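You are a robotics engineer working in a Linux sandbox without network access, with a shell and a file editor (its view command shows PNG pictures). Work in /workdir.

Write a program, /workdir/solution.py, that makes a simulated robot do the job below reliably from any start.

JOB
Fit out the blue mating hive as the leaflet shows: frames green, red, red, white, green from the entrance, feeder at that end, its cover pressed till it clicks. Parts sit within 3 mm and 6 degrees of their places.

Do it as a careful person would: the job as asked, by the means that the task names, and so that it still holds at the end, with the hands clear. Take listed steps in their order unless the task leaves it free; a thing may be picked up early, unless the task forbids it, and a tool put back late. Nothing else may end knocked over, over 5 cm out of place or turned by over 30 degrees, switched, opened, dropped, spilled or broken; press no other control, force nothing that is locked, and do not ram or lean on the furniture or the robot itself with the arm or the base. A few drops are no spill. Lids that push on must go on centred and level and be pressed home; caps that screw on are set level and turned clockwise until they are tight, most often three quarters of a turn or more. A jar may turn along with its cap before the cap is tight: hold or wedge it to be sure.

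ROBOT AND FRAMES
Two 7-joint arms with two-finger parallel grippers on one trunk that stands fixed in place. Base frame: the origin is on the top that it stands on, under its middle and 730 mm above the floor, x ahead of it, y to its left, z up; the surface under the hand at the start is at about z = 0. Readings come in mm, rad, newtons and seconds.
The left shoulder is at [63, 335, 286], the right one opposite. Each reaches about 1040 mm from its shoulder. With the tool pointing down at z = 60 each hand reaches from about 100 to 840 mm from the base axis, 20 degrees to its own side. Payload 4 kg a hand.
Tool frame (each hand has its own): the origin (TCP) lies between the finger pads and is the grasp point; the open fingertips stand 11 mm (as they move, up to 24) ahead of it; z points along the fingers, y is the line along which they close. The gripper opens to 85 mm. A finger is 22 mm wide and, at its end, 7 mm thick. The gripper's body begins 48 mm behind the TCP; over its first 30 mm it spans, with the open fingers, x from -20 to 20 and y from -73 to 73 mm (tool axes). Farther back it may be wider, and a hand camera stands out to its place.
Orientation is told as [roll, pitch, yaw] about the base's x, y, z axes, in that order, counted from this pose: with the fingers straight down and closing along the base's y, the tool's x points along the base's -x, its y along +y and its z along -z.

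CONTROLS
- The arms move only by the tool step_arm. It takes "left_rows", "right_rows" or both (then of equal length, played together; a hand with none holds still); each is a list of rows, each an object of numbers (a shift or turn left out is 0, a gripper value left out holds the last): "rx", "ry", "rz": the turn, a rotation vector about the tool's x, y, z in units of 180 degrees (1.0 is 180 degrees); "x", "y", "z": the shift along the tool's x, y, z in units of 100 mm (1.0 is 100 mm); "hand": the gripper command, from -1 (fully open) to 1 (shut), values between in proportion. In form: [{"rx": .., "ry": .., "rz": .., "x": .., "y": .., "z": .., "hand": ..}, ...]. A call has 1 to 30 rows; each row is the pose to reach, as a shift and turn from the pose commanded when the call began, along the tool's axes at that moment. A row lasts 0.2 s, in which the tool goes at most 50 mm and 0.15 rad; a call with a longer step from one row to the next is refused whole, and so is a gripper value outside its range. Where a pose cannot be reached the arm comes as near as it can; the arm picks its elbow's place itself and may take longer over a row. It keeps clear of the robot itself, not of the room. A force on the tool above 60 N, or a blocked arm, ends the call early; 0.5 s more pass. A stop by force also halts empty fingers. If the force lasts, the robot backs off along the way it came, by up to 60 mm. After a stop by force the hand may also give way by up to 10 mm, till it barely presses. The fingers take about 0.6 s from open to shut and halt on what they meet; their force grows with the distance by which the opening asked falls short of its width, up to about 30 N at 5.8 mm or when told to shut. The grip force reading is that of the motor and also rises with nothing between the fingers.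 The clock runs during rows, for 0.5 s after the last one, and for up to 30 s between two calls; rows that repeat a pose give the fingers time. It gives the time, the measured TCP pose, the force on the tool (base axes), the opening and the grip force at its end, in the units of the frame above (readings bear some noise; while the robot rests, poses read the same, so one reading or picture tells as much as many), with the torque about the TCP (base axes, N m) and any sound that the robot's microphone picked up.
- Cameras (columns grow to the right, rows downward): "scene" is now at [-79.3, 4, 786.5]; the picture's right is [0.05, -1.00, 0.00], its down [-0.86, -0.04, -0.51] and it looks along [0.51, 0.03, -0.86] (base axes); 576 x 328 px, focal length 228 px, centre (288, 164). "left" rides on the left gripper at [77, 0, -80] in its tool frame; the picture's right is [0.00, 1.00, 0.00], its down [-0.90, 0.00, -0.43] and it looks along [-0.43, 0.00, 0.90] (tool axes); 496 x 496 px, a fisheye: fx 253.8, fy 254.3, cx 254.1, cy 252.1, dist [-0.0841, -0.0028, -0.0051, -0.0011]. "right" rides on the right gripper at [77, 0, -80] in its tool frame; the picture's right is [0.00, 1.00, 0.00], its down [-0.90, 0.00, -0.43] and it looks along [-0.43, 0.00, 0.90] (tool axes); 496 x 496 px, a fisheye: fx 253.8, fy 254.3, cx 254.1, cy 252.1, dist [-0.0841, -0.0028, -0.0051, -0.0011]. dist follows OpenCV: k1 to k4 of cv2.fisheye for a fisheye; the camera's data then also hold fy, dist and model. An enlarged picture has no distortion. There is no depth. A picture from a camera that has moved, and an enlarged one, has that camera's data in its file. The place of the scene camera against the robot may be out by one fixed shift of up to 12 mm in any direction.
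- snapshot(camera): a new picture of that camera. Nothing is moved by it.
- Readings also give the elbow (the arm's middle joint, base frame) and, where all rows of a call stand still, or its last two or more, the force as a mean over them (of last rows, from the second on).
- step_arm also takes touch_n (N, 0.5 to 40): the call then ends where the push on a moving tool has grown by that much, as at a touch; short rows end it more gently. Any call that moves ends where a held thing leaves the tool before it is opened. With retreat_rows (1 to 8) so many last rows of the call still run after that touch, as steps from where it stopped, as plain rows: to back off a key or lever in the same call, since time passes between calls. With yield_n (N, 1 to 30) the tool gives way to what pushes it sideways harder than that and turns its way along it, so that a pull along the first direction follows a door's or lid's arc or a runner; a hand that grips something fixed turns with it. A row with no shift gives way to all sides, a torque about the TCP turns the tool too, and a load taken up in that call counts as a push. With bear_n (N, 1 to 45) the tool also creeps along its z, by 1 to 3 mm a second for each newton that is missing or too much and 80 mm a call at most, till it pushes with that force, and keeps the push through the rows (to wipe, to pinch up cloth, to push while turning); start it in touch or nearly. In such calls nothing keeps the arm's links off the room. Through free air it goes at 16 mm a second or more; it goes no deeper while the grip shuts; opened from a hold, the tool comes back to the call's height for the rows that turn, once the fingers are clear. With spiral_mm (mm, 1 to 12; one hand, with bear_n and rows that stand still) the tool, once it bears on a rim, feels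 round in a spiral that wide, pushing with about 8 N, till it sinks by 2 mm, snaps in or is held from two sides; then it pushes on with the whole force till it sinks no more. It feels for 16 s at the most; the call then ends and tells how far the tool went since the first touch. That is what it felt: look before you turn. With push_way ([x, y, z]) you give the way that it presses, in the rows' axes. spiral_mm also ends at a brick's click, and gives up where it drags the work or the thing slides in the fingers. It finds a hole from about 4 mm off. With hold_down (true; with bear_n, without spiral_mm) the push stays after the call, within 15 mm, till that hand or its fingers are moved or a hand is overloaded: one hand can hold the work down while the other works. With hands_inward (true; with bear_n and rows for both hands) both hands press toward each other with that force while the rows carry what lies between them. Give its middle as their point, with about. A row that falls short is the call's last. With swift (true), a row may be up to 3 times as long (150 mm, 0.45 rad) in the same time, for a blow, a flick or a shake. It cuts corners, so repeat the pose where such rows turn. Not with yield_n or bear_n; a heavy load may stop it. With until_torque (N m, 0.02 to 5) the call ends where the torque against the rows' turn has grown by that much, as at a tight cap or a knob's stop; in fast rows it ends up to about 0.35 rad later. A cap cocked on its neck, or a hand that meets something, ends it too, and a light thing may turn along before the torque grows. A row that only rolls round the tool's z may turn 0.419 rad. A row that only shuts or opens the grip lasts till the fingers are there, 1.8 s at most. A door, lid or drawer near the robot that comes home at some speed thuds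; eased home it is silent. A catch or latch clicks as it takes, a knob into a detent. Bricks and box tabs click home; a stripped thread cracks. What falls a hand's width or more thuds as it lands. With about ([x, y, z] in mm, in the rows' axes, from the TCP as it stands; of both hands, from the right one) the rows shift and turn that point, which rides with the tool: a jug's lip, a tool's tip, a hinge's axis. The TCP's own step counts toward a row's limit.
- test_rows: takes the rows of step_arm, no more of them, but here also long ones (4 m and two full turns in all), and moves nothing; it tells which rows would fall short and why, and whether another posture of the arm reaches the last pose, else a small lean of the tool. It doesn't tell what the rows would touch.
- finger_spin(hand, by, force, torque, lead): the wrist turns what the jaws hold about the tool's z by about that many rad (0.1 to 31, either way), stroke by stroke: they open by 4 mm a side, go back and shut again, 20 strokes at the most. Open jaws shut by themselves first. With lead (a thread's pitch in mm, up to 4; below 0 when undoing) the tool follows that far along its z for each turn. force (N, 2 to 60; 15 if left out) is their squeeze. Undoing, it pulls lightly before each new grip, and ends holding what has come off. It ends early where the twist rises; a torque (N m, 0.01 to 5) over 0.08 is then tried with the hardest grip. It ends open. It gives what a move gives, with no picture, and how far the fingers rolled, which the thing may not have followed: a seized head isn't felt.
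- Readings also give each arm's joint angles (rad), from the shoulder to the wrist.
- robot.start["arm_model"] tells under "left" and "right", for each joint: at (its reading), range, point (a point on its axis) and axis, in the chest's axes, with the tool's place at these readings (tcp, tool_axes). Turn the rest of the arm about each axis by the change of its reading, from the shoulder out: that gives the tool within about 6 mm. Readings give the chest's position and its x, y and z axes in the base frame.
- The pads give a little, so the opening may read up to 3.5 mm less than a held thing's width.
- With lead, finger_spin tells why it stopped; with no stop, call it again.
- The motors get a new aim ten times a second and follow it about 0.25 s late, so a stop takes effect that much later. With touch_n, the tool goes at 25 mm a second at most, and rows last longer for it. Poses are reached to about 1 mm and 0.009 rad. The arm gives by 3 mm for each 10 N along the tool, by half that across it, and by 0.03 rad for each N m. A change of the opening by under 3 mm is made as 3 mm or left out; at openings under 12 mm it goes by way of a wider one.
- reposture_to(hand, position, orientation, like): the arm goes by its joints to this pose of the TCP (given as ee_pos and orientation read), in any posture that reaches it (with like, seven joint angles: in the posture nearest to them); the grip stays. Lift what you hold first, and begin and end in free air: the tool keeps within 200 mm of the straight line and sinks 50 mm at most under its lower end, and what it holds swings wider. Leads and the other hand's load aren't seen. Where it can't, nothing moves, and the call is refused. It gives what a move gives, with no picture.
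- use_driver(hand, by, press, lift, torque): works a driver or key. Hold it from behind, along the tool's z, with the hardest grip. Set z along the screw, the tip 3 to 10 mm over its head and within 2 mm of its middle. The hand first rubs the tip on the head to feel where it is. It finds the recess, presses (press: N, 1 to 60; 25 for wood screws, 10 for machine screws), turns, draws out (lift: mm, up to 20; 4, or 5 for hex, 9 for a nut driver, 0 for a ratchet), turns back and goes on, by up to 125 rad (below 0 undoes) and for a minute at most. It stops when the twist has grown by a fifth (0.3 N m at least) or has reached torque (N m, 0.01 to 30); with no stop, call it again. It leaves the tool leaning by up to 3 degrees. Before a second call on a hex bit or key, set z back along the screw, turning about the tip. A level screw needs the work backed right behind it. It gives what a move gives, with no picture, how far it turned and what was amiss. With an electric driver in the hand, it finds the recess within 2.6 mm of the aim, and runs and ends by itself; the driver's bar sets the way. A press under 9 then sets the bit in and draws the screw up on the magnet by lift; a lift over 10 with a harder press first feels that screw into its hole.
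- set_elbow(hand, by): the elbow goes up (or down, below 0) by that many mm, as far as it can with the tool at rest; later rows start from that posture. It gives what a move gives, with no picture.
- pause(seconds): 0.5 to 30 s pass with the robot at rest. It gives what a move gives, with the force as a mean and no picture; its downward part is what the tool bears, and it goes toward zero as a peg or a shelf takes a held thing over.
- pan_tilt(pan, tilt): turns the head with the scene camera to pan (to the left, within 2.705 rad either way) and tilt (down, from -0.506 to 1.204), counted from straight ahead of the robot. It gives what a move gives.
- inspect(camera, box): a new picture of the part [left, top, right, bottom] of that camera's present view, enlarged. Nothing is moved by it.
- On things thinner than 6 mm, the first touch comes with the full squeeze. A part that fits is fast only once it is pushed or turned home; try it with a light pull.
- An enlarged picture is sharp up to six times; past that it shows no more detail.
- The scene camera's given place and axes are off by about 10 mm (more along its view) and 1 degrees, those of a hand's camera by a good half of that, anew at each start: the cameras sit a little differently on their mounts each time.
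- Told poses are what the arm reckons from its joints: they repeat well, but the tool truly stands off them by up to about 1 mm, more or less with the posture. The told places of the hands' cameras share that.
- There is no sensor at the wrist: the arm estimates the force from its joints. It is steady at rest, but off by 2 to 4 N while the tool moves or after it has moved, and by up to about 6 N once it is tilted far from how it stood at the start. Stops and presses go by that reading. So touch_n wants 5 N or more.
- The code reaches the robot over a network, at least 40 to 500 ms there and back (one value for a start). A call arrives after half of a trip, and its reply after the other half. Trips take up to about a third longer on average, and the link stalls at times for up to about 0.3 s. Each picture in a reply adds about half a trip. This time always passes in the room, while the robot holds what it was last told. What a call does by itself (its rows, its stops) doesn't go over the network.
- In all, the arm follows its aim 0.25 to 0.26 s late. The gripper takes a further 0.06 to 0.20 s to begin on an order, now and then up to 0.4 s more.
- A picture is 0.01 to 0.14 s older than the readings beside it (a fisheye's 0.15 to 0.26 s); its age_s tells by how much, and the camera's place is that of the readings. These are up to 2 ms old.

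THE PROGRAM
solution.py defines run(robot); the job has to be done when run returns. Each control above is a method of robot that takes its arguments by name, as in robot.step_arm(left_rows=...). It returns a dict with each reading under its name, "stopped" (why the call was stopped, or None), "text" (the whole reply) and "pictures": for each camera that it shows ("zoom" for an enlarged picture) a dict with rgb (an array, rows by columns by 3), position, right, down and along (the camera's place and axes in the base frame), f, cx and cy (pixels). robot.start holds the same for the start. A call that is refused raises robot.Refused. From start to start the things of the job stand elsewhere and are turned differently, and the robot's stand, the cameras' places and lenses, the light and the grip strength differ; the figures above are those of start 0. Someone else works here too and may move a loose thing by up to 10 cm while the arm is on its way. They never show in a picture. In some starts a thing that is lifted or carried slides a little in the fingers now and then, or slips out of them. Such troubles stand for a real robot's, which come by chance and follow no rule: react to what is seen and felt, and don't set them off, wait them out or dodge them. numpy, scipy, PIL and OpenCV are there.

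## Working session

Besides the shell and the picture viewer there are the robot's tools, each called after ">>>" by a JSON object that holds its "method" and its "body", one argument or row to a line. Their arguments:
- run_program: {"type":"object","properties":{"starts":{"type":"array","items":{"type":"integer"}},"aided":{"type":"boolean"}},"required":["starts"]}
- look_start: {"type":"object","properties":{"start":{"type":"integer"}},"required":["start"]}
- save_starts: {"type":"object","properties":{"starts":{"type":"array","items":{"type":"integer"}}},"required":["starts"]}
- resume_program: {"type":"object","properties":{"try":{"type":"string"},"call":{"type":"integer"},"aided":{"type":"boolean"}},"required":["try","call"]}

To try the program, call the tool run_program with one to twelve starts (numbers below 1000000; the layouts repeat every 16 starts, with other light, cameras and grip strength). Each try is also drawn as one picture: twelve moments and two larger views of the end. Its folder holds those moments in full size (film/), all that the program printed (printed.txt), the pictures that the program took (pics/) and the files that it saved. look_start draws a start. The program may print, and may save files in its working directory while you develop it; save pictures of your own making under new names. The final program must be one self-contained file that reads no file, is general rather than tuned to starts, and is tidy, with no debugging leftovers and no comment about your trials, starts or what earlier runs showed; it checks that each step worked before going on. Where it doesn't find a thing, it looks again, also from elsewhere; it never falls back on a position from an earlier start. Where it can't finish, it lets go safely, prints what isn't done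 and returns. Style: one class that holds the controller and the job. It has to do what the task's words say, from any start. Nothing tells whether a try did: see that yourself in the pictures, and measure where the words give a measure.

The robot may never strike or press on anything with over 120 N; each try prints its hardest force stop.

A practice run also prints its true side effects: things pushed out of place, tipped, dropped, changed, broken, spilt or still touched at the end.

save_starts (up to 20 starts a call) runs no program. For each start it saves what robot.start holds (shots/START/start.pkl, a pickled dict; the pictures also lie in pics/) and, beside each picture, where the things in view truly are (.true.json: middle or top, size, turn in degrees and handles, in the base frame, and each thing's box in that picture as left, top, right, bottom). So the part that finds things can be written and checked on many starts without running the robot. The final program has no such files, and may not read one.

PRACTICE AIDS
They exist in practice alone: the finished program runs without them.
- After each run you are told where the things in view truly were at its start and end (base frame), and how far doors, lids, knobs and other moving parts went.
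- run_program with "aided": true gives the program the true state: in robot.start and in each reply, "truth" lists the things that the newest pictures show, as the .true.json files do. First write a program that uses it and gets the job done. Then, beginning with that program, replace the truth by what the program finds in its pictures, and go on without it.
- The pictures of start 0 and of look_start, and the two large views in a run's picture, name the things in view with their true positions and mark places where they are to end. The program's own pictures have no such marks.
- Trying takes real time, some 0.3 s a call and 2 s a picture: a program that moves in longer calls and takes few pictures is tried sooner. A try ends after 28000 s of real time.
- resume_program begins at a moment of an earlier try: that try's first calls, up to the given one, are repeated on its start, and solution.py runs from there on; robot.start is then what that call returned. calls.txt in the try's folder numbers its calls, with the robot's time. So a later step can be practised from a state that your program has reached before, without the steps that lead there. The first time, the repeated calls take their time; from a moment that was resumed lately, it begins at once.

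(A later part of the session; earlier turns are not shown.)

```bash
cd /workdir; ls; ls runs; wc -l src/*; cat src/a_head.py src/b_sight.py
```

```text
build.sh
dev
pics
runs
shots
solution.py
src
start0
tools_show.py
002_start1
003_start0
004_start0
005_start0
006_start0
007_start0
008_start0
009_start0
009_start13
009_start3
  281 src/a_head.py
  185 src/b_sight.py
  567 src/c_robot.py
   62 src/z_dev.py
 1095 total
"""Fits out the mating hive: gate, frames, crown board, queen cage, feeder, bee guard, cover, roof.

Things are spotted by the colour and outline of their tops, and then measured by fitting their
edges to pictures from the hand cameras, which are first calibrated on the hive. One hand carries
a part while the other watches, so the part is lined up by sight before it is lowered by touch.

Lengths are in mm and angles in degrees. A pose is a 4 x 4 matrix. A thing's own frame has its
origin under its middle and z up; the hive's y points to its entrance.
"""
from types import SimpleNamespace as Record

import cv2
import numpy as np
from scipy.spatial.transform import Rotation

X, Y, Z = EYE = np.eye(3)


# Poses

def shift(x=0.0, y=0.0, z=0.0):
    pose = np.eye(4)
    pose[:3, 3] = x, y, z
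    return pose


def turn(x=0.0, y=0.0, z=0.0):
    pose = np.eye(4)
    pose[:3, :3] = Rotation.from_rotvec([x, y, z], degrees=True).as_matrix()
    return pose


def twist(step):
    return shift(*step[:3]) @ turn(*step[3:])


def inverse(pose):
    return np.linalg.inv(pose)


def between(start, end):
    """The shift and turn that lead from one pose to another, in the axes of the first."""
    way = inverse(start) @ end
    return np.r_[way[:3, 3], Rotation.from_matrix(way[:3, :3]).as_rotvec(degrees=True)]


def apply(pose, points):
    return np.asarray(points, float) @ pose[:3, :3].T + pose[:3, 3]


def place(pose):
    return pose[:3, 3].copy()


def bearing(vector):
    return np.degrees(np.arctan2(vector[1], vector[0]))


def tilt(pose):
    return np.degrees(np.arccos(np.clip(pose[2, 2], -1, 1)))


def levelled(pose):
    return shift(*place(pose)) @ turn(z=bearing(pose[:, 0]))


def length(vectors):
    return np.linalg.norm(vectors, axis=-1)


def unit(vectors):
    return vectors / (length(vectors)[..., None] + 1e-12)


# Shapes: points on edges, to be sought in pictures, and solids, which hide what is behind them.
# An edge point has a direction, the normals of its two faces, a radius of rounding, a flag that
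# tells if it shows between two visible faces, and weights on log RGB by which its thing stands out.

BLUE, WOOD, RED, GREEN = (-1, 0, 1), (1, 0, -1), (1, -1, 0), (-0.5, 1, -0.5)
YELLOW, ORANGE, WHITE, PLAIN = (0, 1, -1), (1, -0.5, -0.5), (0, 0, 1), (0, 0, 0)
TOP, FOOT, POSTS = "x-+ x++ y-+ y++ ", "x-- x+- y-- y+- ", "z-- z-+ z+- z++ "


def shape(*pieces, edges=None, boxes=(), tubes=()):
    return Record(
        edges=np.vstack([np.empty((0, 17)) if edges is None else edges] + [p.edges for p in pieces]),
        boxes=list(boxes) + [box for p in pieces for box in p.boxes],
        tubes=list(tubes) + [tube for p in pieces for tube in p.tubes])


def edge(points, direction, face, other_face, colour, rounding=0.0, crease=True):
    columns = points, direction, face, other_face, [rounding], [crease], colour
    return shape(edges=np.hstack(
        [np.broadcast_to(column, (len(points), np.shape(column)[-1])) for column in columns]))


def block(x, y, z, colour=PLAIN, edges="", rounding=0.0, crease=True):
    """A box. The edge 'x+-' runs along x, on the high side in y and the low side in z."""
    low, high = np.sort([x, y, z], axis=1).T.astype(float)
    pieces = []
    for name in edges.split():
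        axis = "xyz".index(name[0])
        faces = np.delete(EYE, axis, 0) * [[1 if sign == "+" else -1] for sign in name[1:]]
        size = high - low - 2 * rounding
        count = int(np.clip(size[axis] / 4, 7, 20))
        along = np.outer((np.arange(count) + 0.5) / count - 0.5, EYE[axis])
        points = (low + high) / 2 + size * (faces.sum(0) / 2 + along)
        pieces.append(edge(points, EYE[axis], *faces, colour, rounding, crease))
    inset = 0.05 + 0.3 * rounding
    return shape(*pieces, boxes=[(low + inset, high - inset)])


def circle(radius, z, colour=PLAIN, face=(1, 0), other_face=(0, 1), y=0.0, crease=True):
    """A round edge; the normals of its faces are given as (outward, upward)."""
    angles = np.linspace(0, 2 * np.pi, int(np.clip(2 * radius, 24, 64)), endpoint=False)
    out = np.stack([np.cos(angles), np.sin(angles), 0 * angles], 1)
    faces = [unit(out * outward + Z * upward) for outward, upward in (face, other_face)]
    return edge(out * radius + (0, y, z), np.cross(Z, out), *faces, colour, crease=crease)


def cylinder(radius, foot, top, colour=PLAIN, bevel=0.0, bore=0.0):
    axis = np.outer(np.linspace(foot + 1, top - bevel - 1, int(np.clip((top - foot) / 3, 1, 10))), Z)
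    pieces = [edge(axis, Z, a * X, b * Y, colour, radius, False) for a in (-1, 1) for b in (-1, 1)]
    pieces.append(circle(radius, foot, colour, other_face=(0, -1)))
    if bevel:
        pieces.append(circle(radius, top - bevel, colour, other_face=(1, 1), crease=False))
    pieces.append(circle(radius - bevel, top, colour, face=(1, bevel and 1)))
    if bore:
        pieces.append(circle(bore, top, colour, face=(-1, 0)))
    return shape(*pieces, tubes=[(radius, bore, foot, top - bevel / 2)])


def hive_shape():
    pieces = [block((-77, 77), (-99.5, 130.4), (0, 10), WOOD, "x++ y-+ y++", 1.5, False)]
    for side, out, inward in ((-1, "-", "+"), (1, "+", "-")):
        posts = f"y{out}+ z{out}- z{out}+"
        pieces += [
            block((side * 73, side * 77), (-99.5, 99.5), (10, 133), BLUE, posts, crease=False),
            block((-77, 77), (side * 95.5, side * 99.5), (10, 133), BLUE, f"x{out}+", crease=False),
            block((side * 76, side * 89), (-91, 91), (94, 104), WOOD, f"y{out}+ y{out}-", 1.5, False),
            block((side * 25.5, side * 33), (99.5, 108.2), (10, 50), WOOD,
                  f"y{out}+ x++ z{out}+ z{out}-", 1),
            block((side * 18.8, side * 25.5), (104.7, 108.2), (10, 50), WOOD,
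                  f"y{inward}+ x++ z{inward}+ z{inward}-", 1)]
    return shape(*pieces)


def frame_shape(colour):
    return shape(block((-72, 72), (-9, 9), (90, 100), colour, TOP + FOOT + POSTS, 1),
                 block((52, 58), (-9, 9), (0, 90), PLAIN, "z+- z++", 0.5),
                 block((-58, -52), (-9, 9), (0, 90), PLAIN, "z-- z-+", 0.5),
                 block((-52, 52), (-7, 7), (0, 90)))


def finger_lead(opening):
    """How far the fingertips stand ahead of the TCP."""
    return np.sqrt(57.2 ** 2 - (opening / 2 - 5.7) ** 2) - 32.8


def gripper_shape(opening):
    tip, pad = finger_lead(opening), opening / 2
    pieces = [shape(tubes=[(46, 0, -400, -70)]), block((-21, 21), (-70, 70), (-80, -55))]
    for side in (-1, 1):
        pieces += [block((-12.5, 12.5), (side * (pad - 1), side * (pad + 9)), (tip - 40, tip + 1.5)),
                   block((-13, 13), (side * (pad + 2), side * (pad + 18)), (-55, tip - 4)),
                   block((-21, 21), (side * min(pad, 15), side * (pad / 2 + 52)), (-55, tip - 43))]
    return shape(*pieces)


def outline(form, eye):
    """The edge points of a shape as seen from the eye, which is given in the shape's frame."""
    middle, direction, face, other_face, rounding, crease, colour = np.split(
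        form.edges, [3, 6, 9, 12, 13, 14], axis=1)
    sight = unit(eye - middle)
    facing = ((face * sight).sum(1) > 0).astype(int) + ((other_face * sight).sum(1) > 0)
    ridge = unit(face + other_face)
    side = unit(np.cross(direction, sight))
    side *= np.where((side * ridge).sum(1) < 0, -1, 1)[:, None]
    normal = np.where(facing[:, None] == 2, ridge, side)
    shows = (facing == 1) | ((facing == 2) & (crease[:, 0] > 0))
    points = middle + normal * rounding
    return points[shows], direction[shows], normal[shows], (colour * (facing[:, None] == 1))[shows]


def hidden(form, points, eye):
    """Which points a shape's solids hide from the eye; both are given in the shape's frame."""
    way = eye - points
    way = np.where(abs(way) < 1e-9, 1e-9, way)
    result = np.zeros(len(points), bool)
    for low, high in form.boxes:
        ends = np.sort([(low - points) / way, (high - points) / way], axis=0)
        result |= np.maximum(ends[0].max(1), 0) < np.minimum(ends[1].min(1), 1)
    for radius, bore, foot, top in form.tubes:
        ends = np.sort([(z - points[:, 2]) / way[:, 2] for z in (foot + 0.3, top - 0.3)], axis=0)
        enter, leave = np.maximum(ends[0], 0), np.minimum(ends[1], 1)
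        nearest = -(points * way)[:, :2].sum(1) / (way * way)[:, :2].sum(1)
        inner, first, last = (length((points + way * share[:, None])[:, :2])
                              for share in (np.clip(nearest, enter, leave), enter, leave))
        result |= (enter < leave) & (inner < radius - 0.3) & (np.maximum(first, last) > bore + 0.1)
    return result


# The kit

def mark(colour, height, size, corner=0.0, wall=np.inf, y=0.0):
    """The top face by which a thing is spotted: a rounded rectangle, or a ring along its border."""
    return Record(colour=colour, centre=(0, y, height), size=size, corner=corner, wall=wall)


def part(name, form, top_mark, **more):
    """rest, sunk: height of its foot where it is stored, and how much of it a holder hides.
    twins: turns about z that leave it the same.
    width, pinch: the width and the middle of the grip. room: for each finger as it comes down.
    across: heading of the line that the fingers close along, from y. leans: of the tool about it.
    near: height over its seat at which it is about to engage. play: how well it has to be lined up.
    short: how far over its seat the way down may end. focus: the reach of a picture of it."""
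    usual = dict(rest=0, sunk=-1, twins=(0,), room=7, across=-90, leans=(0, 10, -10, 20, -20), play=0.8,
                 short=2.0, focus=80)
    return Record(name=name, shape=form, mark=top_mark, **{**usual, **more})


def frame(name, colour, key):
    return part(f"{name} frame", frame_shape(key), mark(colour, 100, (144, 18)), rest=7, sunk=89, twins=(0, 180),
                width=18, pinch=(0, 0, 97), room=3.5, across=0, leans=(0, 10, -10), near=23, short=5.5,
                focus=125)


ROUND = (0, 90, 180, 270)
HANDLE_BROWN = (110, 45, 32)
HIVE = part("hive", hive_shape(), mark((50, 100, 140), 133, (154, 199), wall=5), focus=150)
GATE = part("entrance gate",
            shape(block((-25, 25), (0, 4), (0, 90), YELLOW, TOP + FOOT + POSTS),
                  block((-7, 7), (1, 29), (70, 88), YELLOW, "x++ x+- y-+ y++ y-- y+- z-+ z++", 1.5)),
            mark((215, 170, 35), 88, (14, 29), y=14.5), sunk=45, width=14, pinch=(0, 29.3, 81),
            leans=(0, 8, 13, 16, 18, -10, -20), near=45, play=0.35, short=4.0, focus=100)
GREEN_FRAME = frame("green", (70, 150, 70), GREEN)
RED_FRAME = frame("red", (210, 60, 50), RED)
WHITE_FRAME = frame("white", (240, 240, 235), WHITE)
CROWN = part("crown board",
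             shape(block((-72, 72), (-94.5, 94.5), (0, 7), WOOD, TOP + FOOT),
                   circle(12.8, 7, face=(-1, 0), y=47), circle(7.6, 7, face=(-1, 0), y=-52.5),
                   block((-45, 45), (-20, -8), (7, 25), RED, TOP + POSTS, 1.5)),
             mark(HANDLE_BROWN, 25, (90, 12), y=-14), width=12, pinch=(0, -14, 17), across=0,
             near=12, focus=135)
CAGE = part("queen cage",
            shape(cylinder(11, 50, 64, ORANGE, bevel=2), cylinder(6.5, 0, 50, ORANGE)),
            mark((235, 120, 45), 64, (22, 22), 11), rest=3, sunk=49.5, twins=ROUND, width=22,
            pinch=(0, 0, 59.5), leans=(0, 6, -6, 12, -12), near=55, play=0.5)
FEEDER = part("feeder",
              shape(cylinder(40, 6, 37, bore=37), circle(6, 26), shape(tubes=[(9, 0, 0, 25), (40, 0, 6, 9)])),
              mark((235, 232, 225), 37, (80, 80), 40, wall=3), rest=4, twins=ROUND, width=18,
              pinch=(0, 0, 19), leans=(0, 6, -6), near=11, play=0.6, focus=95)
GUARD = part("bee guard", cylinder(14, 0, 25, BLUE, bevel=1), mark((130, 180, 205), 25, (28, 28), 14),
             twins=ROUND, width=28, pinch=(0, 0, 15), leans=(0, 6, -6), near=22, focus=70)
COVER = part("feeder cover",
             shape(cylinder(41, 3, 6, GREEN), cylinder(12, 6, 19, bevel=2)),
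             mark((70, 150, 70), 6, (82, 82), 41), twins=ROUND, width=24,
             pinch=(0, 0, 13.5), leans=(0,), near=9, short=3.5)
ROOF = part("roof",
            shape(block((-86, 86), (-108.5, 108.5), (82, 83), PLAIN, TOP),
                  block((-85, 85), (-107.5, 107.5), (0, 82), PLAIN, FOOT + POSTS),
                  block((-10, 10), (-60, 60), (83, 104), RED, TOP + POSTS, 2)),
            mark(HANDLE_BROWN, 104, (20, 120)), twins=(0, 180), width=20, pinch=(0, 0, 95),
            near=30, focus=170)

# The leaflet's steps: a part, the thing that takes it, and its seat in that thing's frame.
STEPS = [
    (GATE, HIVE, shift(0, 100.1, 10)),
    (GREEN_FRAME, HIVE, shift(0, 70, 25)),
    (RED_FRAME, HIVE, shift(0, 35, 25)),
    (RED_FRAME, HIVE, shift(0, 0, 25)),
    (WHITE_FRAME, HIVE, shift(0, -35, 25)),
    (GREEN_FRAME, HIVE, shift(0, -70, 25)),
    (CROWN, HIVE, shift(0, 0, 126)),
    (CAGE, CROWN, shift(0, -52.5, -43)),
    (FEEDER, CROWN, shift(0, 47, 1)),
    (GUARD, FEEDER, shift(0, 0, 9)),
    (COVER, FEEDER, shift(0, 0, 35)),
    (ROOF, HIVE, shift(0, 0, 104)),
]


# Pictures

MOUNT_SLANT = 25.5
MOUNT = shift(77, 0, -80) @ turn(y=-MOUNT_SLANT) @ turn(z=90)
CELL = 1.5


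def camera_pose(shot):
    axes = np.stack([shot["right"], shot["down"], shot["along"]], 1)
    pose = shift(*shot["position"])
    pose[:3, :3] = Rotation.from_matrix(axes).as_matrix()
    return pose


def project(picture, camera, points):
    local = apply(inverse(camera), points)
    depth = np.maximum(local[..., 2:], 1.0)
    return local[..., :2] / depth * picture.f + picture.centre, depth[..., 0]


def sample(image, pixels, border=cv2.BORDER_REPLICATE):
    return cv2.remap(image, (pixels - 0.5).astype(np.float32), None, cv2.INTER_CUBIC, borderMode=border)


def likeness(rgb, colour):
    """How much each pixel looks like a colour, from 0 to 1, whatever its shade."""
    logs, wanted = np.log(rgb.astype(np.float32) + 8), np.log(np.float32(colour) + 8)
    hue, wanted_hue = logs[..., ::2] - logs[..., 1:2], wanted[::2] - wanted[1]
    result = np.exp(-(length(hue - wanted_hue) / (0.3 + 0.25 * length(wanted_hue))) ** 2)
    if min(colour) > 200:
        result *= np.minimum(np.exp(3 * (logs[..., 1] - np.percentile(logs[..., 1], 99))), 1)
    return result.astype(np.float32)


def stencil(top, yaw):
    """Weights that compare a top face with a band around it."""
    band = np.clip(min(top.size) / 3, 5, 8)
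    count = int((length(np.array(top.size)) / 2 + band) / CELL) + 1
    x, y = np.meshgrid(*[CELL * np.arange(-count, count + 1)] * 2)
    corner = abs(apply(turn(z=-yaw), np.dstack([x, y, 0 * x]))[..., :2]) - np.divide(top.size, 2) + top.corner
    distance = length(np.maximum(corner, 0)) + np.minimum(corner.max(-1), 0) - top.corner
    inside, around = (distance < 0) & (distance > -top.wall), (distance > 1) & (distance < band)
    return (inside / inside.sum() - around / around.sum()).astype(np.float32)


def spot(picture, camera, top, floor, count=4):
    """Where a top face stands out best in a picture, as (score, pose of its thing), best first."""
    offsets = np.arange(-picture.radius * 1.3, picture.radius * 1.3, CELL)
    x, y = np.meshgrid(offsets, offsets)
    grid = np.dstack([x + picture.point[0], y + picture.point[1], 0 * x + floor + top.centre[2]])
    plan = sample(likeness(picture.rgb, top.colour), project(picture, camera, grid)[0], cv2.BORDER_CONSTANT)
    yaws = [0] if top.corner else np.arange(0, 180, 5 if max(top.size) > 50 else 15)
    scores = np.array([cv2.filter2D(plan, -1, stencil(top, yaw), borderType=cv2.BORDER_CONSTANT)
                       for yaw in yaws])
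    best, found = scores.max(0), []
    for _ in range(count):
        cell = np.unravel_index(best.argmax(), best.shape)
        yaw = yaws[scores[:, cell[0], cell[1]].argmax()]
        found.append((best[cell], shift(*grid[cell]) @ turn(z=yaw)))
        best[length(grid - grid[cell]) < 28] = -1
    return [(score, pose) for score, pose in found if score > 0.05]


def edge_offsets(picture, pixels, normals, colours, roam, reach):
    """How many pixels along its normal each point lies off the edge in the picture (nan for none).
    All points together may lie up to roam pixels off, and each one up to reach pixels more."""
    span = int(roam + reach + 4)
    steps = np.arange(-2 * span, 2 * span + 1) / 2
    line = pixels[:, None] + steps[:, None] * normals[:, None]
    tangents = (normals[:, ::-1] * (-1, 1))[:, None]
    profile = sum(sample(picture.tone, line + aside * tangents) for aside in (-1.5, 0, 1.5)) / 3
    slope = length(np.roll(profile, -1, 1) - np.roll(profile, 1, 1))
    before, after = np.roll(slope, 1, 1), np.roll(slope, -1, 1)
    keyed = (2 * np.log(np.maximum(profile, 1)) * colours[:, None]).sum(2)
    contrast = np.roll(keyed, 4, 1) - np.roll(keyed, -4, 1)
    merit = np.minimum(slope, 1.2) * ((slope >= before) & (slope > after) & (slope > picture.grain))
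    merit *= np.where(colours.any(1)[:, None], np.clip((contrast - 0.06) / 0.15, 0, 1), 1)
    merit[:, abs(steps) > span - 3] = 0
    expected = np.zeros((len(pixels), 1))
    if roam:
        shifts = np.dstack(np.meshgrid(*[np.linspace(-roam, roam, 41)] * 2)).reshape(-1, 2)
        shifts = shifts[length(shifts) <= roam]
        wide = cv2.blur(cv2.dilate(merit.astype(np.float32), np.ones((1, 5 + 2 * int(roam / 20)))), (7, 1))
        votes = np.take_along_axis(wide, np.rint(2 * (normals @ shifts.T + span)).astype(int), 1).sum(0)
        expected = normals @ shifts[[(votes * (1 - 0.1 * length(shifts) / roam)).argmax()]].T
    miss = abs(steps - expected) / reach
    score = merit * np.exp(-miss ** 2) * (miss <= 1)
    pick = np.arange(len(score)), score.argmax(1)
    curve = np.minimum(before - 2 * slope + after, -1e-6)[pick]
    return np.where(score[pick] > 0.02, steps[pick[1]] + (before - after)[pick] / curve / 4, np.nan)


# Bodies: things with a pose, which may be told in the frame of a parent. A fit moves a body about
# its pivot, along and round the pivot's axes, by about its freedom in each.

LOOSE, STANDING = (30, 30, 3, 0.5, 0.5, 15), (30, 30, 0.5, 0.1, 0.1, 10)
HELD, SET_DOWN, SEATED = (6, 0.7, 6, 0.5, 8, 0.5), (4, 4, 6, 4, 4, 4), (0.3, 0.3, 0.1, 0.05, 0.05, 0.2)
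ARM_ERROR, MOUNT_ERROR = (0.4, 0.4, 0.4, 0.08, 0.08, 0.08), (6, 6, 6, 0.7, 0.7, 0.7)


def body(kind, pose, freedom, parent=None, sunk=-1):
    return Record(part=kind, pose=pose, freedom=freedom, parent=parent, pivot=shift(*kind.mark.centre),
                  sunk=sunk, support=0.0)


def world(thing):
    return thing.pose if thing.parent is None else thing.parent.pose @ thing.pose


def visible_edges(picture, camera, thing, solids):
    """A body's edge points that a picture shows: places, pixels, normals in the picture, depths,
    colours, and the normals of the planes through the camera and the edges."""
    pose, eye = world(thing), place(camera)
    points, directions, normals, colours = outline(thing.part.shape, apply(inverse(pose), eye))
    shows = points[:, 2] > thing.sunk
    points, directions, normals = apply(pose, points), directions @ pose[:3, :3].T, normals @ pose[:3, :3].T
    pixels, depths = project(picture, camera, points)
    shows &= (pixels > 6).all(1) & (pixels < np.array(picture.rgb.shape[1::-1]) - 6).all(1)
    for form, at in solids:
        back = inverse(at)
        shows[shows] = ~hidden(form, apply(back, (points + 0.15 * normals)[shows]), apply(back, eye))
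    planes = np.cross(directions, points - eye)
    planes *= np.where((planes * normals).sum(1) < 0, -1, 1)[:, None]
    across = planes @ camera[:3, :2]
    planes /= length(across)[:, None] + 1e-12
    return [values[shows] for values in (points, pixels, unit(across), depths, colours, planes)]


def lever(pivot, points, planes):
    """How far points move along the planes' normals for each mm and degree of a step at the pivot."""
    axes = pivot[:3, :3]
    return np.hstack([planes @ axes, np.radians(np.cross(points - place(pivot), planes) @ axes)])


def fit(pictures, groups, screens=(), roam=10.0, mounts=()):
    """Moves bodies till their edges lie on those in the pictures, and notes the share that do as
    their support. Each group is first sought as a whole, up to roam mm off. Screens are bodies that
    only hide things. The camera mounts that are named are fitted too."""
    things = [thing for group in groups for thing in group]
    slacks = [Record(pose=np.eye(4), pivot=np.eye(4), freedom=ARM_ERROR) for _ in pictures]
    unknowns = things + slacks + list(mounts)
    slots = {id(unknown): slice(6 * i, 6 * i + 6) for i, unknown in enumerate(unknowns)}
    stiffness = np.concatenate([unknown.freedom for unknown in unknowns]).astype(float) ** -2
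    moved = np.zeros(len(stiffness))
    for share, reach in ((1, 8), (0.4, 6), (0, 4), (0, 3), (0, 2), (0, 2)):
        equations, tally = [np.zeros((0, len(moved) + 2))], {id(thing): np.zeros(2) for thing in things}
        for picture, slack in zip(pictures, slacks):
            camera = picture.pose @ picture.mount.pose @ slack.pose
            solids = picture.grippers + [(thing.part.shape, world(thing)) for thing in (*things, *screens)]
            for group in groups:
                seen = [visible_edges(picture, camera, thing, solids) for thing in group]
                owners = np.repeat(np.arange(len(group)), [len(edges[0]) for edges in seen])
                if not len(owners):
                    continue
                points, pixels, normals, depths, colours, planes = map(np.concatenate, zip(*seen))
                scale = picture.f / depths
                offsets = edge_offsets(picture, pixels, normals, colours,
                                       min(share * roam * np.median(scale), 90), reach)
                rows = np.zeros((len(points), len(moved)))
                for index, thing in enumerate(group):
                    own = owners == index
                    tally[id(thing)] += (abs(offsets[own]) < 0.9 + 0.2 * scale[own]).sum(), own.sum()
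                    for mover in (thing, thing.parent):
                        if id(mover) in slots:
                            rows[own, slots[id(mover)]] = lever(world(mover) @ mover.pivot, points[own], planes[own])
                for mover in (slack, picture.mount):
                    if id(mover) in slots:
                        rows[:, slots[id(mover)]] = -lever(camera, points, planes)
                noise = np.hypot(0.3, 0.15 * scale) * np.sqrt(np.bincount(owners)[owners] / 12 + 1)
                equations.append(np.c_[rows * scale[:, None], offsets, noise][np.isfinite(offsets)])
        equations = np.vstack(equations)
        rows, offsets, noise = equations[:, :-2], equations[:, -2], equations[:, -1]
        weights = noise ** -2
        for softness in np.geomspace(4 * reach, 0.25 * reach, 10):
            step = np.linalg.solve(rows.T @ (rows * weights[:, None]) + np.diag(stiffness),
                                   rows.T @ (weights * offsets) - stiffness * moved)
            weights = noise ** -2 / (1 + ((offsets - rows @ step) / softness) ** 2)
        moved += step
        for unknown in unknowns:
            unknown.pose = unknown.pose @ unknown.pivot @ twist(step[slots[id(unknown)]]) @ inverse(unknown.pivot)
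    for thing in things:
        hits, shown = tally[id(thing)]
        thing.support = hits / max(shown, 20)
```

```bash
cd /workdir; sed -n 1,420p src/c_robot.py
```

```text
# The robot

HANDS = ("left", "right")
DOWN = turn(y=180)
OPEN = 85.0
PINCH_DEPTH = 6.0
HOVER = 42.0
FREE_HEIGHT = 310.0
EYE_HEIGHT = 420.0
BRISK, STEADY, GENTLE = 200.0, 110.0, 25.0
TOUCH = 7.0
FOUND, TRACKED = 0.6, 0.5
ATTEMPTS = 5


def step_row(step):
    return dict(zip(("x", "y", "z", "rx", "ry", "rz"), map(float, np.r_[step[:3] / 100, step[3:] / 180])))


def view_pose(point, heading, slant, distance):
    """The tool's pose at which its camera looks at a point, slanted from straight down."""
    facing = shift(*point) @ turn(z=heading) @ turn(y=-slant) @ DOWN @ turn(z=90)
    return facing @ shift(z=-distance) @ inverse(MOUNT)


def misfit(kind, pose, goal):
    """How far, seen from above, any edge of a part lies from where it should."""
    points = kind.shape.edges[:, :3]
    return length((apply(pose, points) - apply(goal, points))[:, :2]).max()


def nearest_twin(kind, goal, pose):
    """Of the poses that look the same as the goal, the one nearest to the given pose."""
    yaw = between(goal, pose)[5]
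    if kind.twins != ROUND:
        yaw = min(kind.twins, key=lambda twin: length(between(goal @ turn(z=twin), pose)[3:]))
    return goal @ turn(z=yaw)


class HiveFitter:
    """Controls the two arms and does the job with them."""

    def __init__(self, robot):
        self.robot = robot
        self.state = dict(robot.start)
        self.aims = {hand: self.tool(hand) for hand in HANDS}
        self.mounts = {camera: Record(pose=np.eye(4) if camera == "scene" else MOUNT, pivot=np.eye(4),
                                      freedom=MOUNT_ERROR) for camera in HANDS + ("scene",)}
        self.overviews = []
        self.emptied = []
        self.hive = None
        self.fitted = []

    # Readings and motion

    def call(self, control, **arguments):
        reply = getattr(self.robot, control)(**arguments)
        self.state.update(reply)
        return reply

    def tool(self, hand):
        pose = shift(*self.state[hand + "_ee_pos"])
        pose[:3, :3] = Rotation.from_euler("xyz", self.state[hand + "_orientation"]).as_matrix()
        return pose @ DOWN

    def holds(self, hand, kind):
        return abs(self.state[hand + "_grip_width"] - kind.width) < 4.5 and self.state[hand + "_grasp_force"] > 5

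    def move(self, hand, *goals, speed=STEADY, **options):
        """Goes through the goals on straight lines. Tells if it got to the last one."""
        poses = [self.aims[hand]]
        for goal in goals:
            start, way = poses[-1], between(poses[-1], goal)
            count = int(max(length(way[:3]) / (0.2 * speed), length(way[3:]) / 7)) + 1
            poses += [start @ twist(way * (row + 1) / count) for row in range(count)]
        for first in range(1, len(poses), 30):
            start, batch = self.aims[hand], poses[first:first + 30]
            rows = [step_row(between(start, pose)) for pose in batch]
            stopped = self.call("step_arm", **{hand + "_rows": rows}, **options)["stopped"]
            miss = between(self.tool(hand), batch[-1])
            if stopped or length(miss[:3]) > 3 or length(miss[3:]) > 2:
                self.aims[hand] = self.tool(hand)
                return False
            self.aims[hand] = batch[-1]
        return True

    def lower(self, hand, depth):
        """Goes straight down till it touches, by depth at most. Tells how much of that is left."""
        floor = self.aims[hand][2, 3] - depth
        left = depth
        for _ in range(3):
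            self.move(hand, shift(z=floor - self.aims[hand][2, 3]) @ self.aims[hand], speed=GENTLE, touch_n=TOUCH)
            gained, left = left - (self.tool(hand)[2, 3] - floor), self.tool(hand)[2, 3] - floor
            if left < 9 or gained < 2:
                break
        return left

    def rise(self, hand, height, speed=STEADY):
        return self.move(hand, shift(z=height) @ self.aims[hand], speed=speed)

    def grip(self, hand, opening):
        if abs(self.state[hand + "_grip_width"] - opening) > 1:
            if self.call("step_arm", **{hand + "_rows": [{"hand": 1 - 2 * opening / OPEN}]})["stopped"]:
                self.aims[hand] = self.tool(hand)

    def press(self, hand, force, seconds=0.2, **options):
        """Bears straight down on what lies under the hand. Tells if something clicked."""
        way = [float(value) for value in -self.aims[hand][2, :3]]
        reply = self.call("step_arm", **{hand + "_rows": [{}] * round(seconds / 0.2)}, bear_n=force,
                          push_way=way, **options)
        self.aims[hand] = self.tool(hand)
        heard = " ".join(line for line in reply["text"].splitlines() if line.startswith("heard"))
        return "snap" in heard or "click" in heard

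    def travel(self, hand, goal):
        """Takes an empty hand through free air to a pose, in the arm's natural posture."""
        way = between(self.aims[hand], goal)
        if length(way[:3]) < 20 and length(way[3:]) < 5:
            return
        if self.aims[hand][2, 3] < FREE_HEIGHT - 45:
            self.rise(hand, FREE_HEIGHT - self.aims[hand][2, 3], BRISK)
        joints = self.joints_for(hand, goal)
        try:
            reply = self.call("reposture_to", hand=hand, position=place(goal).tolist(),
                              orientation=Rotation.from_matrix((goal @ DOWN)[:3, :3]).as_euler("xyz").tolist(),
                              **({} if joints is None else {"like": joints.tolist()}))
            self.aims[hand] = self.tool(hand) if reply["stopped"] else goal
        except self.robot.Refused:
            self.move(hand, goal, speed=BRISK)

    def park(self, hand):
        outward = np.sign(self.shoulder(hand)[1])
        self.travel(hand, shift(*self.shoulder(hand) + (330, 60 * outward, 120)) @ turn(z=180) @ DOWN)

    # Kinematics

    def shoulder(self, hand):
        return np.add(self.state["arm_model"][hand]["point"][1], self.state["chest position"])

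    def forward(self, hand, joints):
        """The tool's pose at these joint angles, with a point on each joint's axis and the axes."""
        model = self.state["arm_model"][hand]
        points, axes = np.array(model["point"]), unit(np.array(model["axis"]))
        pose, tool = shift(*self.state["chest position"]), shift(*model["tcp"])
        tool[:3, :3] = np.transpose(model["tool_axes"])
        for joint, rotation in enumerate(Rotation.from_rotvec(axes * (joints - model["at"])[:, None]).as_matrix()):
            link = shift(*points[joint] - rotation @ points[joint])
            link[:3, :3] = rotation
            points[joint], axes[joint] = apply(pose, points[joint]), pose[:3, :3] @ axes[joint]
            pose = pose @ link
        return pose @ tool, points, axes

    def joints_for(self, hand, goal, start=None):
        """Joint angles with the elbow up that reach a pose with room to spare, or None.
        With start, they are those that the arm comes to from there."""
        joints = start
        if start is None:
            model = self.state["arm_model"][hand]
            azimuth = np.radians(bearing(apply(goal, -310 * Z) - self.shoulder(hand)))
            joints = np.array([azimuth * np.sign(model["axis"][0][2]), 0.5, 0, 1.3, 0, 1.3, 0])
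        for _ in range(25):
            tool, points, axes = self.forward(hand, joints)
            spin = Rotation.from_matrix(goal[:3, :3] @ tool[:3, :3].T).as_rotvec()
            error = np.r_[(place(goal) - place(tool)) / 300, spin]
            if length(error) < 0.003:
                break
            slopes = np.hstack([np.cross(axes, place(tool) - points) / 300, axes]).T * (1, 1, 0, 1, 1, 1, 1)
            step = slopes.T @ np.linalg.solve(slopes @ slopes.T + 1e-3 * np.eye(6), error)
            joints = joints + step / max(1, abs(step).max() / 0.5)
        else:
            return None
        if start is None:
            joints = (joints + np.pi) % (2 * np.pi) - np.pi
        low, high = np.transpose(self.state["arm_model"][hand]["range"])
        return joints if (joints > low + 0.2).all() and (joints < high - 0.15).all() else None

    def hand_for(self, point):
        """The hand of the nearer arm, unless that would have to fold up too tightly."""
        reaches = {hand: length((point - self.shoulder(hand))[:2]) for hand in HANDS}
        return min(HANDS, key=lambda hand: (reaches[hand] < 280, reaches[hand]))

    def first_reachable(self, hand, goals):
        return next((goal for goal in goals if self.joints_for(hand, goal) is not None), None)

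    # Seeing

    def picture(self, camera, point, radius):
        """An enlarged picture of what lies within a radius of a point."""
        lens, mount = self.robot.start["pictures"][camera], self.mounts[camera]
        eye = camera_pose(lens) if camera == "scene" else self.tool(camera) @ mount.pose
        local = apply(inverse(eye), point)
        size, centre = np.array(lens["rgb"].shape[1::-1]), np.array([lens["cx"], lens["cy"]])
        if camera == "scene":
            middle = centre + lens["f"] * local[:2] / max(local[2], 1)
            half = lens["f"] * radius / length(local) * np.sqrt(size / size[::-1])
            low, high = np.zeros(2), size
        else:
            middle = centre + lens["f"] * unit(local[:2]) * np.arctan2(length(local[:2]), local[2])
            half = lens["f"] * np.clip(np.arctan2(radius, length(local)), 0.17, 0.6)
            low, high = centre - 0.66 * lens["f"], centre + 0.66 * lens["f"]
        middle = np.clip(middle, low + half, high - half)
        box = np.r_[middle - half, middle + half].astype(int).tolist()
        shot = self.robot.inspect(camera=camera, box=box)["pictures"]["zoom"]
        pose = camera_pose(shot)
        if camera != "scene":
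            pose = pose @ inverse(MOUNT)
            pose[:3, 3] = self.state[camera + "_ee_pos"]
        tone = cv2.GaussianBlur(np.sqrt(shot["rgb"].astype(np.float32) + 10), (0, 0), 0.6)
        return Record(rgb=shot["rgb"], tone=tone, grain=max(0.15, 3 * np.median(length(np.diff(tone, axis=0)))),
                      f=shot["f"], centre=np.array([shot["cx"], shot["cy"]]), pose=pose, mount=mount,
                      point=point, radius=radius,
                      grippers=[(gripper_shape(self.state[hand + "_grip_width"]), self.tool(hand)) for hand in HANDS])

    def survey(self):
        """Takes new pictures of the whole workplace from the head, with the arms out of the way."""
        for hand in HANDS:
            self.park(hand)
        self.overviews = [self.picture("scene", np.array([x, y, 50.0]), 220)
                          for x in (290, 660) for y in (-330, 0, 330)]

    def floor(self):
        return 0.0 if self.hive is None else self.hive.pose[2, 3]

    def assembly(self):
        return [] if self.hive is None else [self.hive] + self.fitted

    def spots(self, picture, kind):
        return spot(picture, picture.pose @ picture.mount.pose, kind.mark, self.floor() + kind.rest)

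    def hints(self, kind, expected):
        """Places at which to look for a thing, the likeliest first."""
        if expected is not None:
            yield expected
        for again in (False, True):
            if again:
                self.survey()
            spots = [spotted for picture in self.overviews for spotted in self.spots(picture, kind)]
            points = [place(pose) for _, pose in sorted(spots, key=lambda spotted: -spotted[0])]
            yield from [point for point in points if not self.explained(kind, point)][:5]
        for x, y in ((450, 0), (450, -270), (450, 270), (220, 200), (220, -200), (700, -270), (700, 0), (700, 270)):
            yield np.array([x, y, self.floor() + kind.mark.centre[2]])

    def explained(self, kind, point):
        """Tells if a spot is most likely another thing, or a part that is already fitted."""
        others = [where for other, where in self.emptied if other is not kind]
        fitted = [apply(world(thing), thing.part.mark.centre) for thing in self.fitted if thing.part is kind]
        return any(length((point - where)[:2]) < 25 for where in others + fitted)

    def recognise(self, picture, kind):
        """The best match for a thing in a picture from above, or None."""
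        best = None
        for _, pose in self.spots(picture, kind):
            for flip in (0, 180) if kind.twins == (0,) else (0,):
                facing = self.hive.pose[:, 0] if kind.twins == ROUND else pose[:, 0]
                guess = shift(*place(pose)) @ turn(z=bearing(facing) + flip) @ shift(*np.negative(kind.mark.centre))
                thing = body(kind, guess, LOOSE, sunk=kind.sunk)
                fit([picture], [[thing]], [] if kind is HIVE else self.assembly(), roam=8)
                taken = any(other.part is kind and length(place(world(other)) - place(thing.pose)) < 10
                            for other in self.fitted)
                if not taken and thing.support > (best.support if best else FOUND):
                    best = thing
        return best

    def search(self, kind, expected=None):
        """Finds a thing with a hand's camera. Returns the hand, the thing and the picture."""
        tried = []
        for point in self.hints(kind, expected):
            if any(length((point - other)[:2]) < 80 for other in tried):
                continue
            hand = self.hand_for(point)
            heading = bearing(self.shoulder(hand) - point)
            view = self.first_reachable(hand, (
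                view_pose(point, heading + aside, slant, (EYE_HEIGHT - point[2]) / np.cos(np.radians(slant)))
                for slant in (10, 0, 25, -10, 35) for aside in (0, 60, -60)))
            if view is None:
                continue
            tried.append(point)
            self.make_way(hand, point)
            self.grip(hand, OPEN)
            self.travel(hand, view)
            picture = self.picture(hand, point, kind.focus / 2 + 110)
            thing = self.recognise(picture, kind)
            if thing is not None:
                return hand, thing, picture
            self.overviews.append(picture)
        raise RuntimeError(f"the {kind.name} was not found")

    def calibrate(self):
        """Finds the hive and, from several views of it, how the cameras sit on the hands."""
        _, self.hive, first = self.search(HIVE)
        self.hive.freedom = (30, 30, 10, 0.1, 0.1, 10)
        pictures, mounts = [first], [self.mounts[hand] for hand in HANDS]
        for hand in sorted(HANDS, key=lambda side: self.mounts[side] is not first.mount):
            self.park(self.other(hand))
            self.grip(hand, OPEN)
            for aside, slant, distance in ((-110, 25, 280), (-50, 5, 280), (0, 35, 310), (60, 0, 360), (120, 25, 280)):
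                point = apply(self.hive.pose, 110 * Z)
                heading = bearing(self.shoulder(hand) - point) + aside
                view = self.first_reachable(hand, (view_pose(point, heading, slant * share, distance + 30)
                                                   for share in (1, 0.6, 0.2)))
                if view is not None:
                    self.travel(hand, view)
                    pictures.append(self.picture(hand, point, HIVE.focus))
                    fit(pictures, [[self.hive]], roam=20, mounts=mounts)
        self.hive.freedom = STANDING
        if self.hive.support < FOUND:
            raise RuntimeError("the cameras could not be calibrated on the hive")

    def refind_hive(self, pictures):
        """Looks for the hive afresh in pictures that don't show it where it was."""
        best = body(HIVE, self.hive.pose, STANDING)
        for x in range(-100, 101, 50):
            for y in range(-100, 101, 50):
                for yaw in (0, 12, -12):
                    guess = body(HIVE, self.hive.pose @ shift(x, y) @ turn(z=yaw), STANDING)
                    fit(pictures, [[guess]], self.fitted, roam=36)
                    best = max(best, guess, key=lambda thing: thing.support)
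        if best.support > FOUND:
            self.hive.pose = best.pose

    def watch(self, hand, thing, focus):
        """Measures a part that is held or set down against the hive, with both hands' cameras."""
        point = (apply(world(thing), thing.part.mark.centre) + focus) / 2
        radius = thing.part.focus + length(point - focus) / 2
        pictures = [self.picture(camera, point, radius) for camera in (hand, self.other(hand))]
        hive, expected = self.hive.pose, thing.pose
        fit(pictures, [self.assembly(), [thing]], roam=6)
        if self.hive.support < TRACKED:
            self.hive.pose = hive
            self.refind_hive(pictures)
            thing.pose = expected
            fit(pictures, [self.assembly(), [thing]], roam=6)
        best = thing.support, thing.pose
        for lean in (0, 7, -7, 15, -15, 25, -25):
            if best[0] < 0.8:
                thing.pose = expected @ thing.pivot @ turn(y=lean) @ inverse(thing.pivot)
                fit(pictures, [[thing]], self.assembly(), roam=18)
                if thing.support > best[0] + 0.1:
                    best = thing.support, thing.pose
        thing.pose = best[1]
        fit(pictures, [self.assembly(), [thing]], roam=0)
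        return thing.support > TRACKED and self.hive.support > TRACKED

    # The job

    @staticmethod
    def other(hand):
        return HANDS[hand == "left"]

    def side(self, hand):
        """The way along the hive's x, 1 or -1, to the side on which a hand works."""
        return np.sign((self.shoulder(hand) - self.shoulder(self.other(hand))) @ self.hive.pose[:3, 0])

    def post(self, hand):
        """Sends an idle hand to where it watches the hive from its own side."""
        point = apply(self.hive.pose, (0, 20, 130))
        view = self.first_reachable(hand, (
            view_pose(point, bearing(self.hive.pose[:, 1]) + self.side(hand) * angle, 52, 370)
            for angle in (125, 110, 90, 70, 50)))
        if view is None:
            self.park(hand)
        else:
            self.travel(hand, view)
        self.grip(hand, OPEN)

    def make_way(self, hand, point):
        """Keeps the other hand from where this one is going to work."""
        idle = self.other(hand)
        if self.hive is None or apply(inverse(self.hive.pose), point)[0] * self.side(idle) > 45:
            self.park(idle)
        else:
            self.post(idle)

    def carry_height(self):
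        """The height at which a part's foot passes over everything."""
        return 25 + max(apply(world(thing), thing.part.shape.edges[:, :3])[:, 2].max() for thing in self.assembly())

    def plan(self, hand, thing, goal):
        """Chooses how to hold a part so that the arm reaches all along the way to its goal.
        Returns the tool's pose in the part's frame, and the part's poses once it is up and seated."""
        kind, best = thing.part, None
        present = self.joints_for(hand, self.aims[hand])
        height = self.carry_height()
        toward = unit((place(goal) - place(thing.pose)) * (1, 1, 0))
        for lean, flip, twin in ((a, b, c) for a in kind.leans for b in (0, 180) for c in kind.twins):
            hold = (shift(*kind.pinch) @ turn(z=kind.across) @ turn(y=lean) @ turn(z=flip) @ DOWN
                    @ shift(z=PINCH_DEPTH - finger_lead(kind.width)))
            seated = goal @ turn(z=twin)
            cost = abs(lean) + length(between(thing.pose, seated)[3:]) / 4
            if best is not None and cost > best[0]:
                continue
            for back in (0, 45, 90, 135):
                up = shift(*back * toward + Z * max(height - thing.pose[2, 3], HOVER)) @ thing.pose
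                over = shift(z=height - goal[2, 3]) @ seated
                route = [up, shift(z=HOVER) @ thing.pose, thing.pose, up, up @ twist(between(up, over) / 2), over, seated]
                joints, strain = present, 0.0
                for pose in route:
                    joints = self.joints_for(hand, pose @ hold, joints)
                    if joints is None:
                        break
                    strain = max(strain, abs(joints[6]))
                else:
                    total = cost + back / 4 + 3 * strain
                    if best is None or total < best[0]:
                        best = total, hold, up, seated
                    break
        if best is None:
            raise RuntimeError(f"the {kind.name} is out of reach")
        return best[1:]

    def pick(self, hand, thing, pictures, hold, up):
        """Takes a part and brings it up. Tells if it is in the hand."""
        kind, seen = thing.part, thing.pose
        self.move(hand, up @ hold, speed=BRISK)
        self.grip(hand, kind.width + 2 * kind.room)
        self.move(hand, shift(z=HOVER) @ thing.pose @ hold)
        close = self.picture(hand, apply(thing.pose, kind.mark.centre), 0.7 * kind.focus)
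        fit([close], [[thing]], self.assembly(), roam=5)
        if thing.support > TRACKED and misfit(kind, thing.pose, nearest_twin(kind, seen, thing.pose)) < 5:
```

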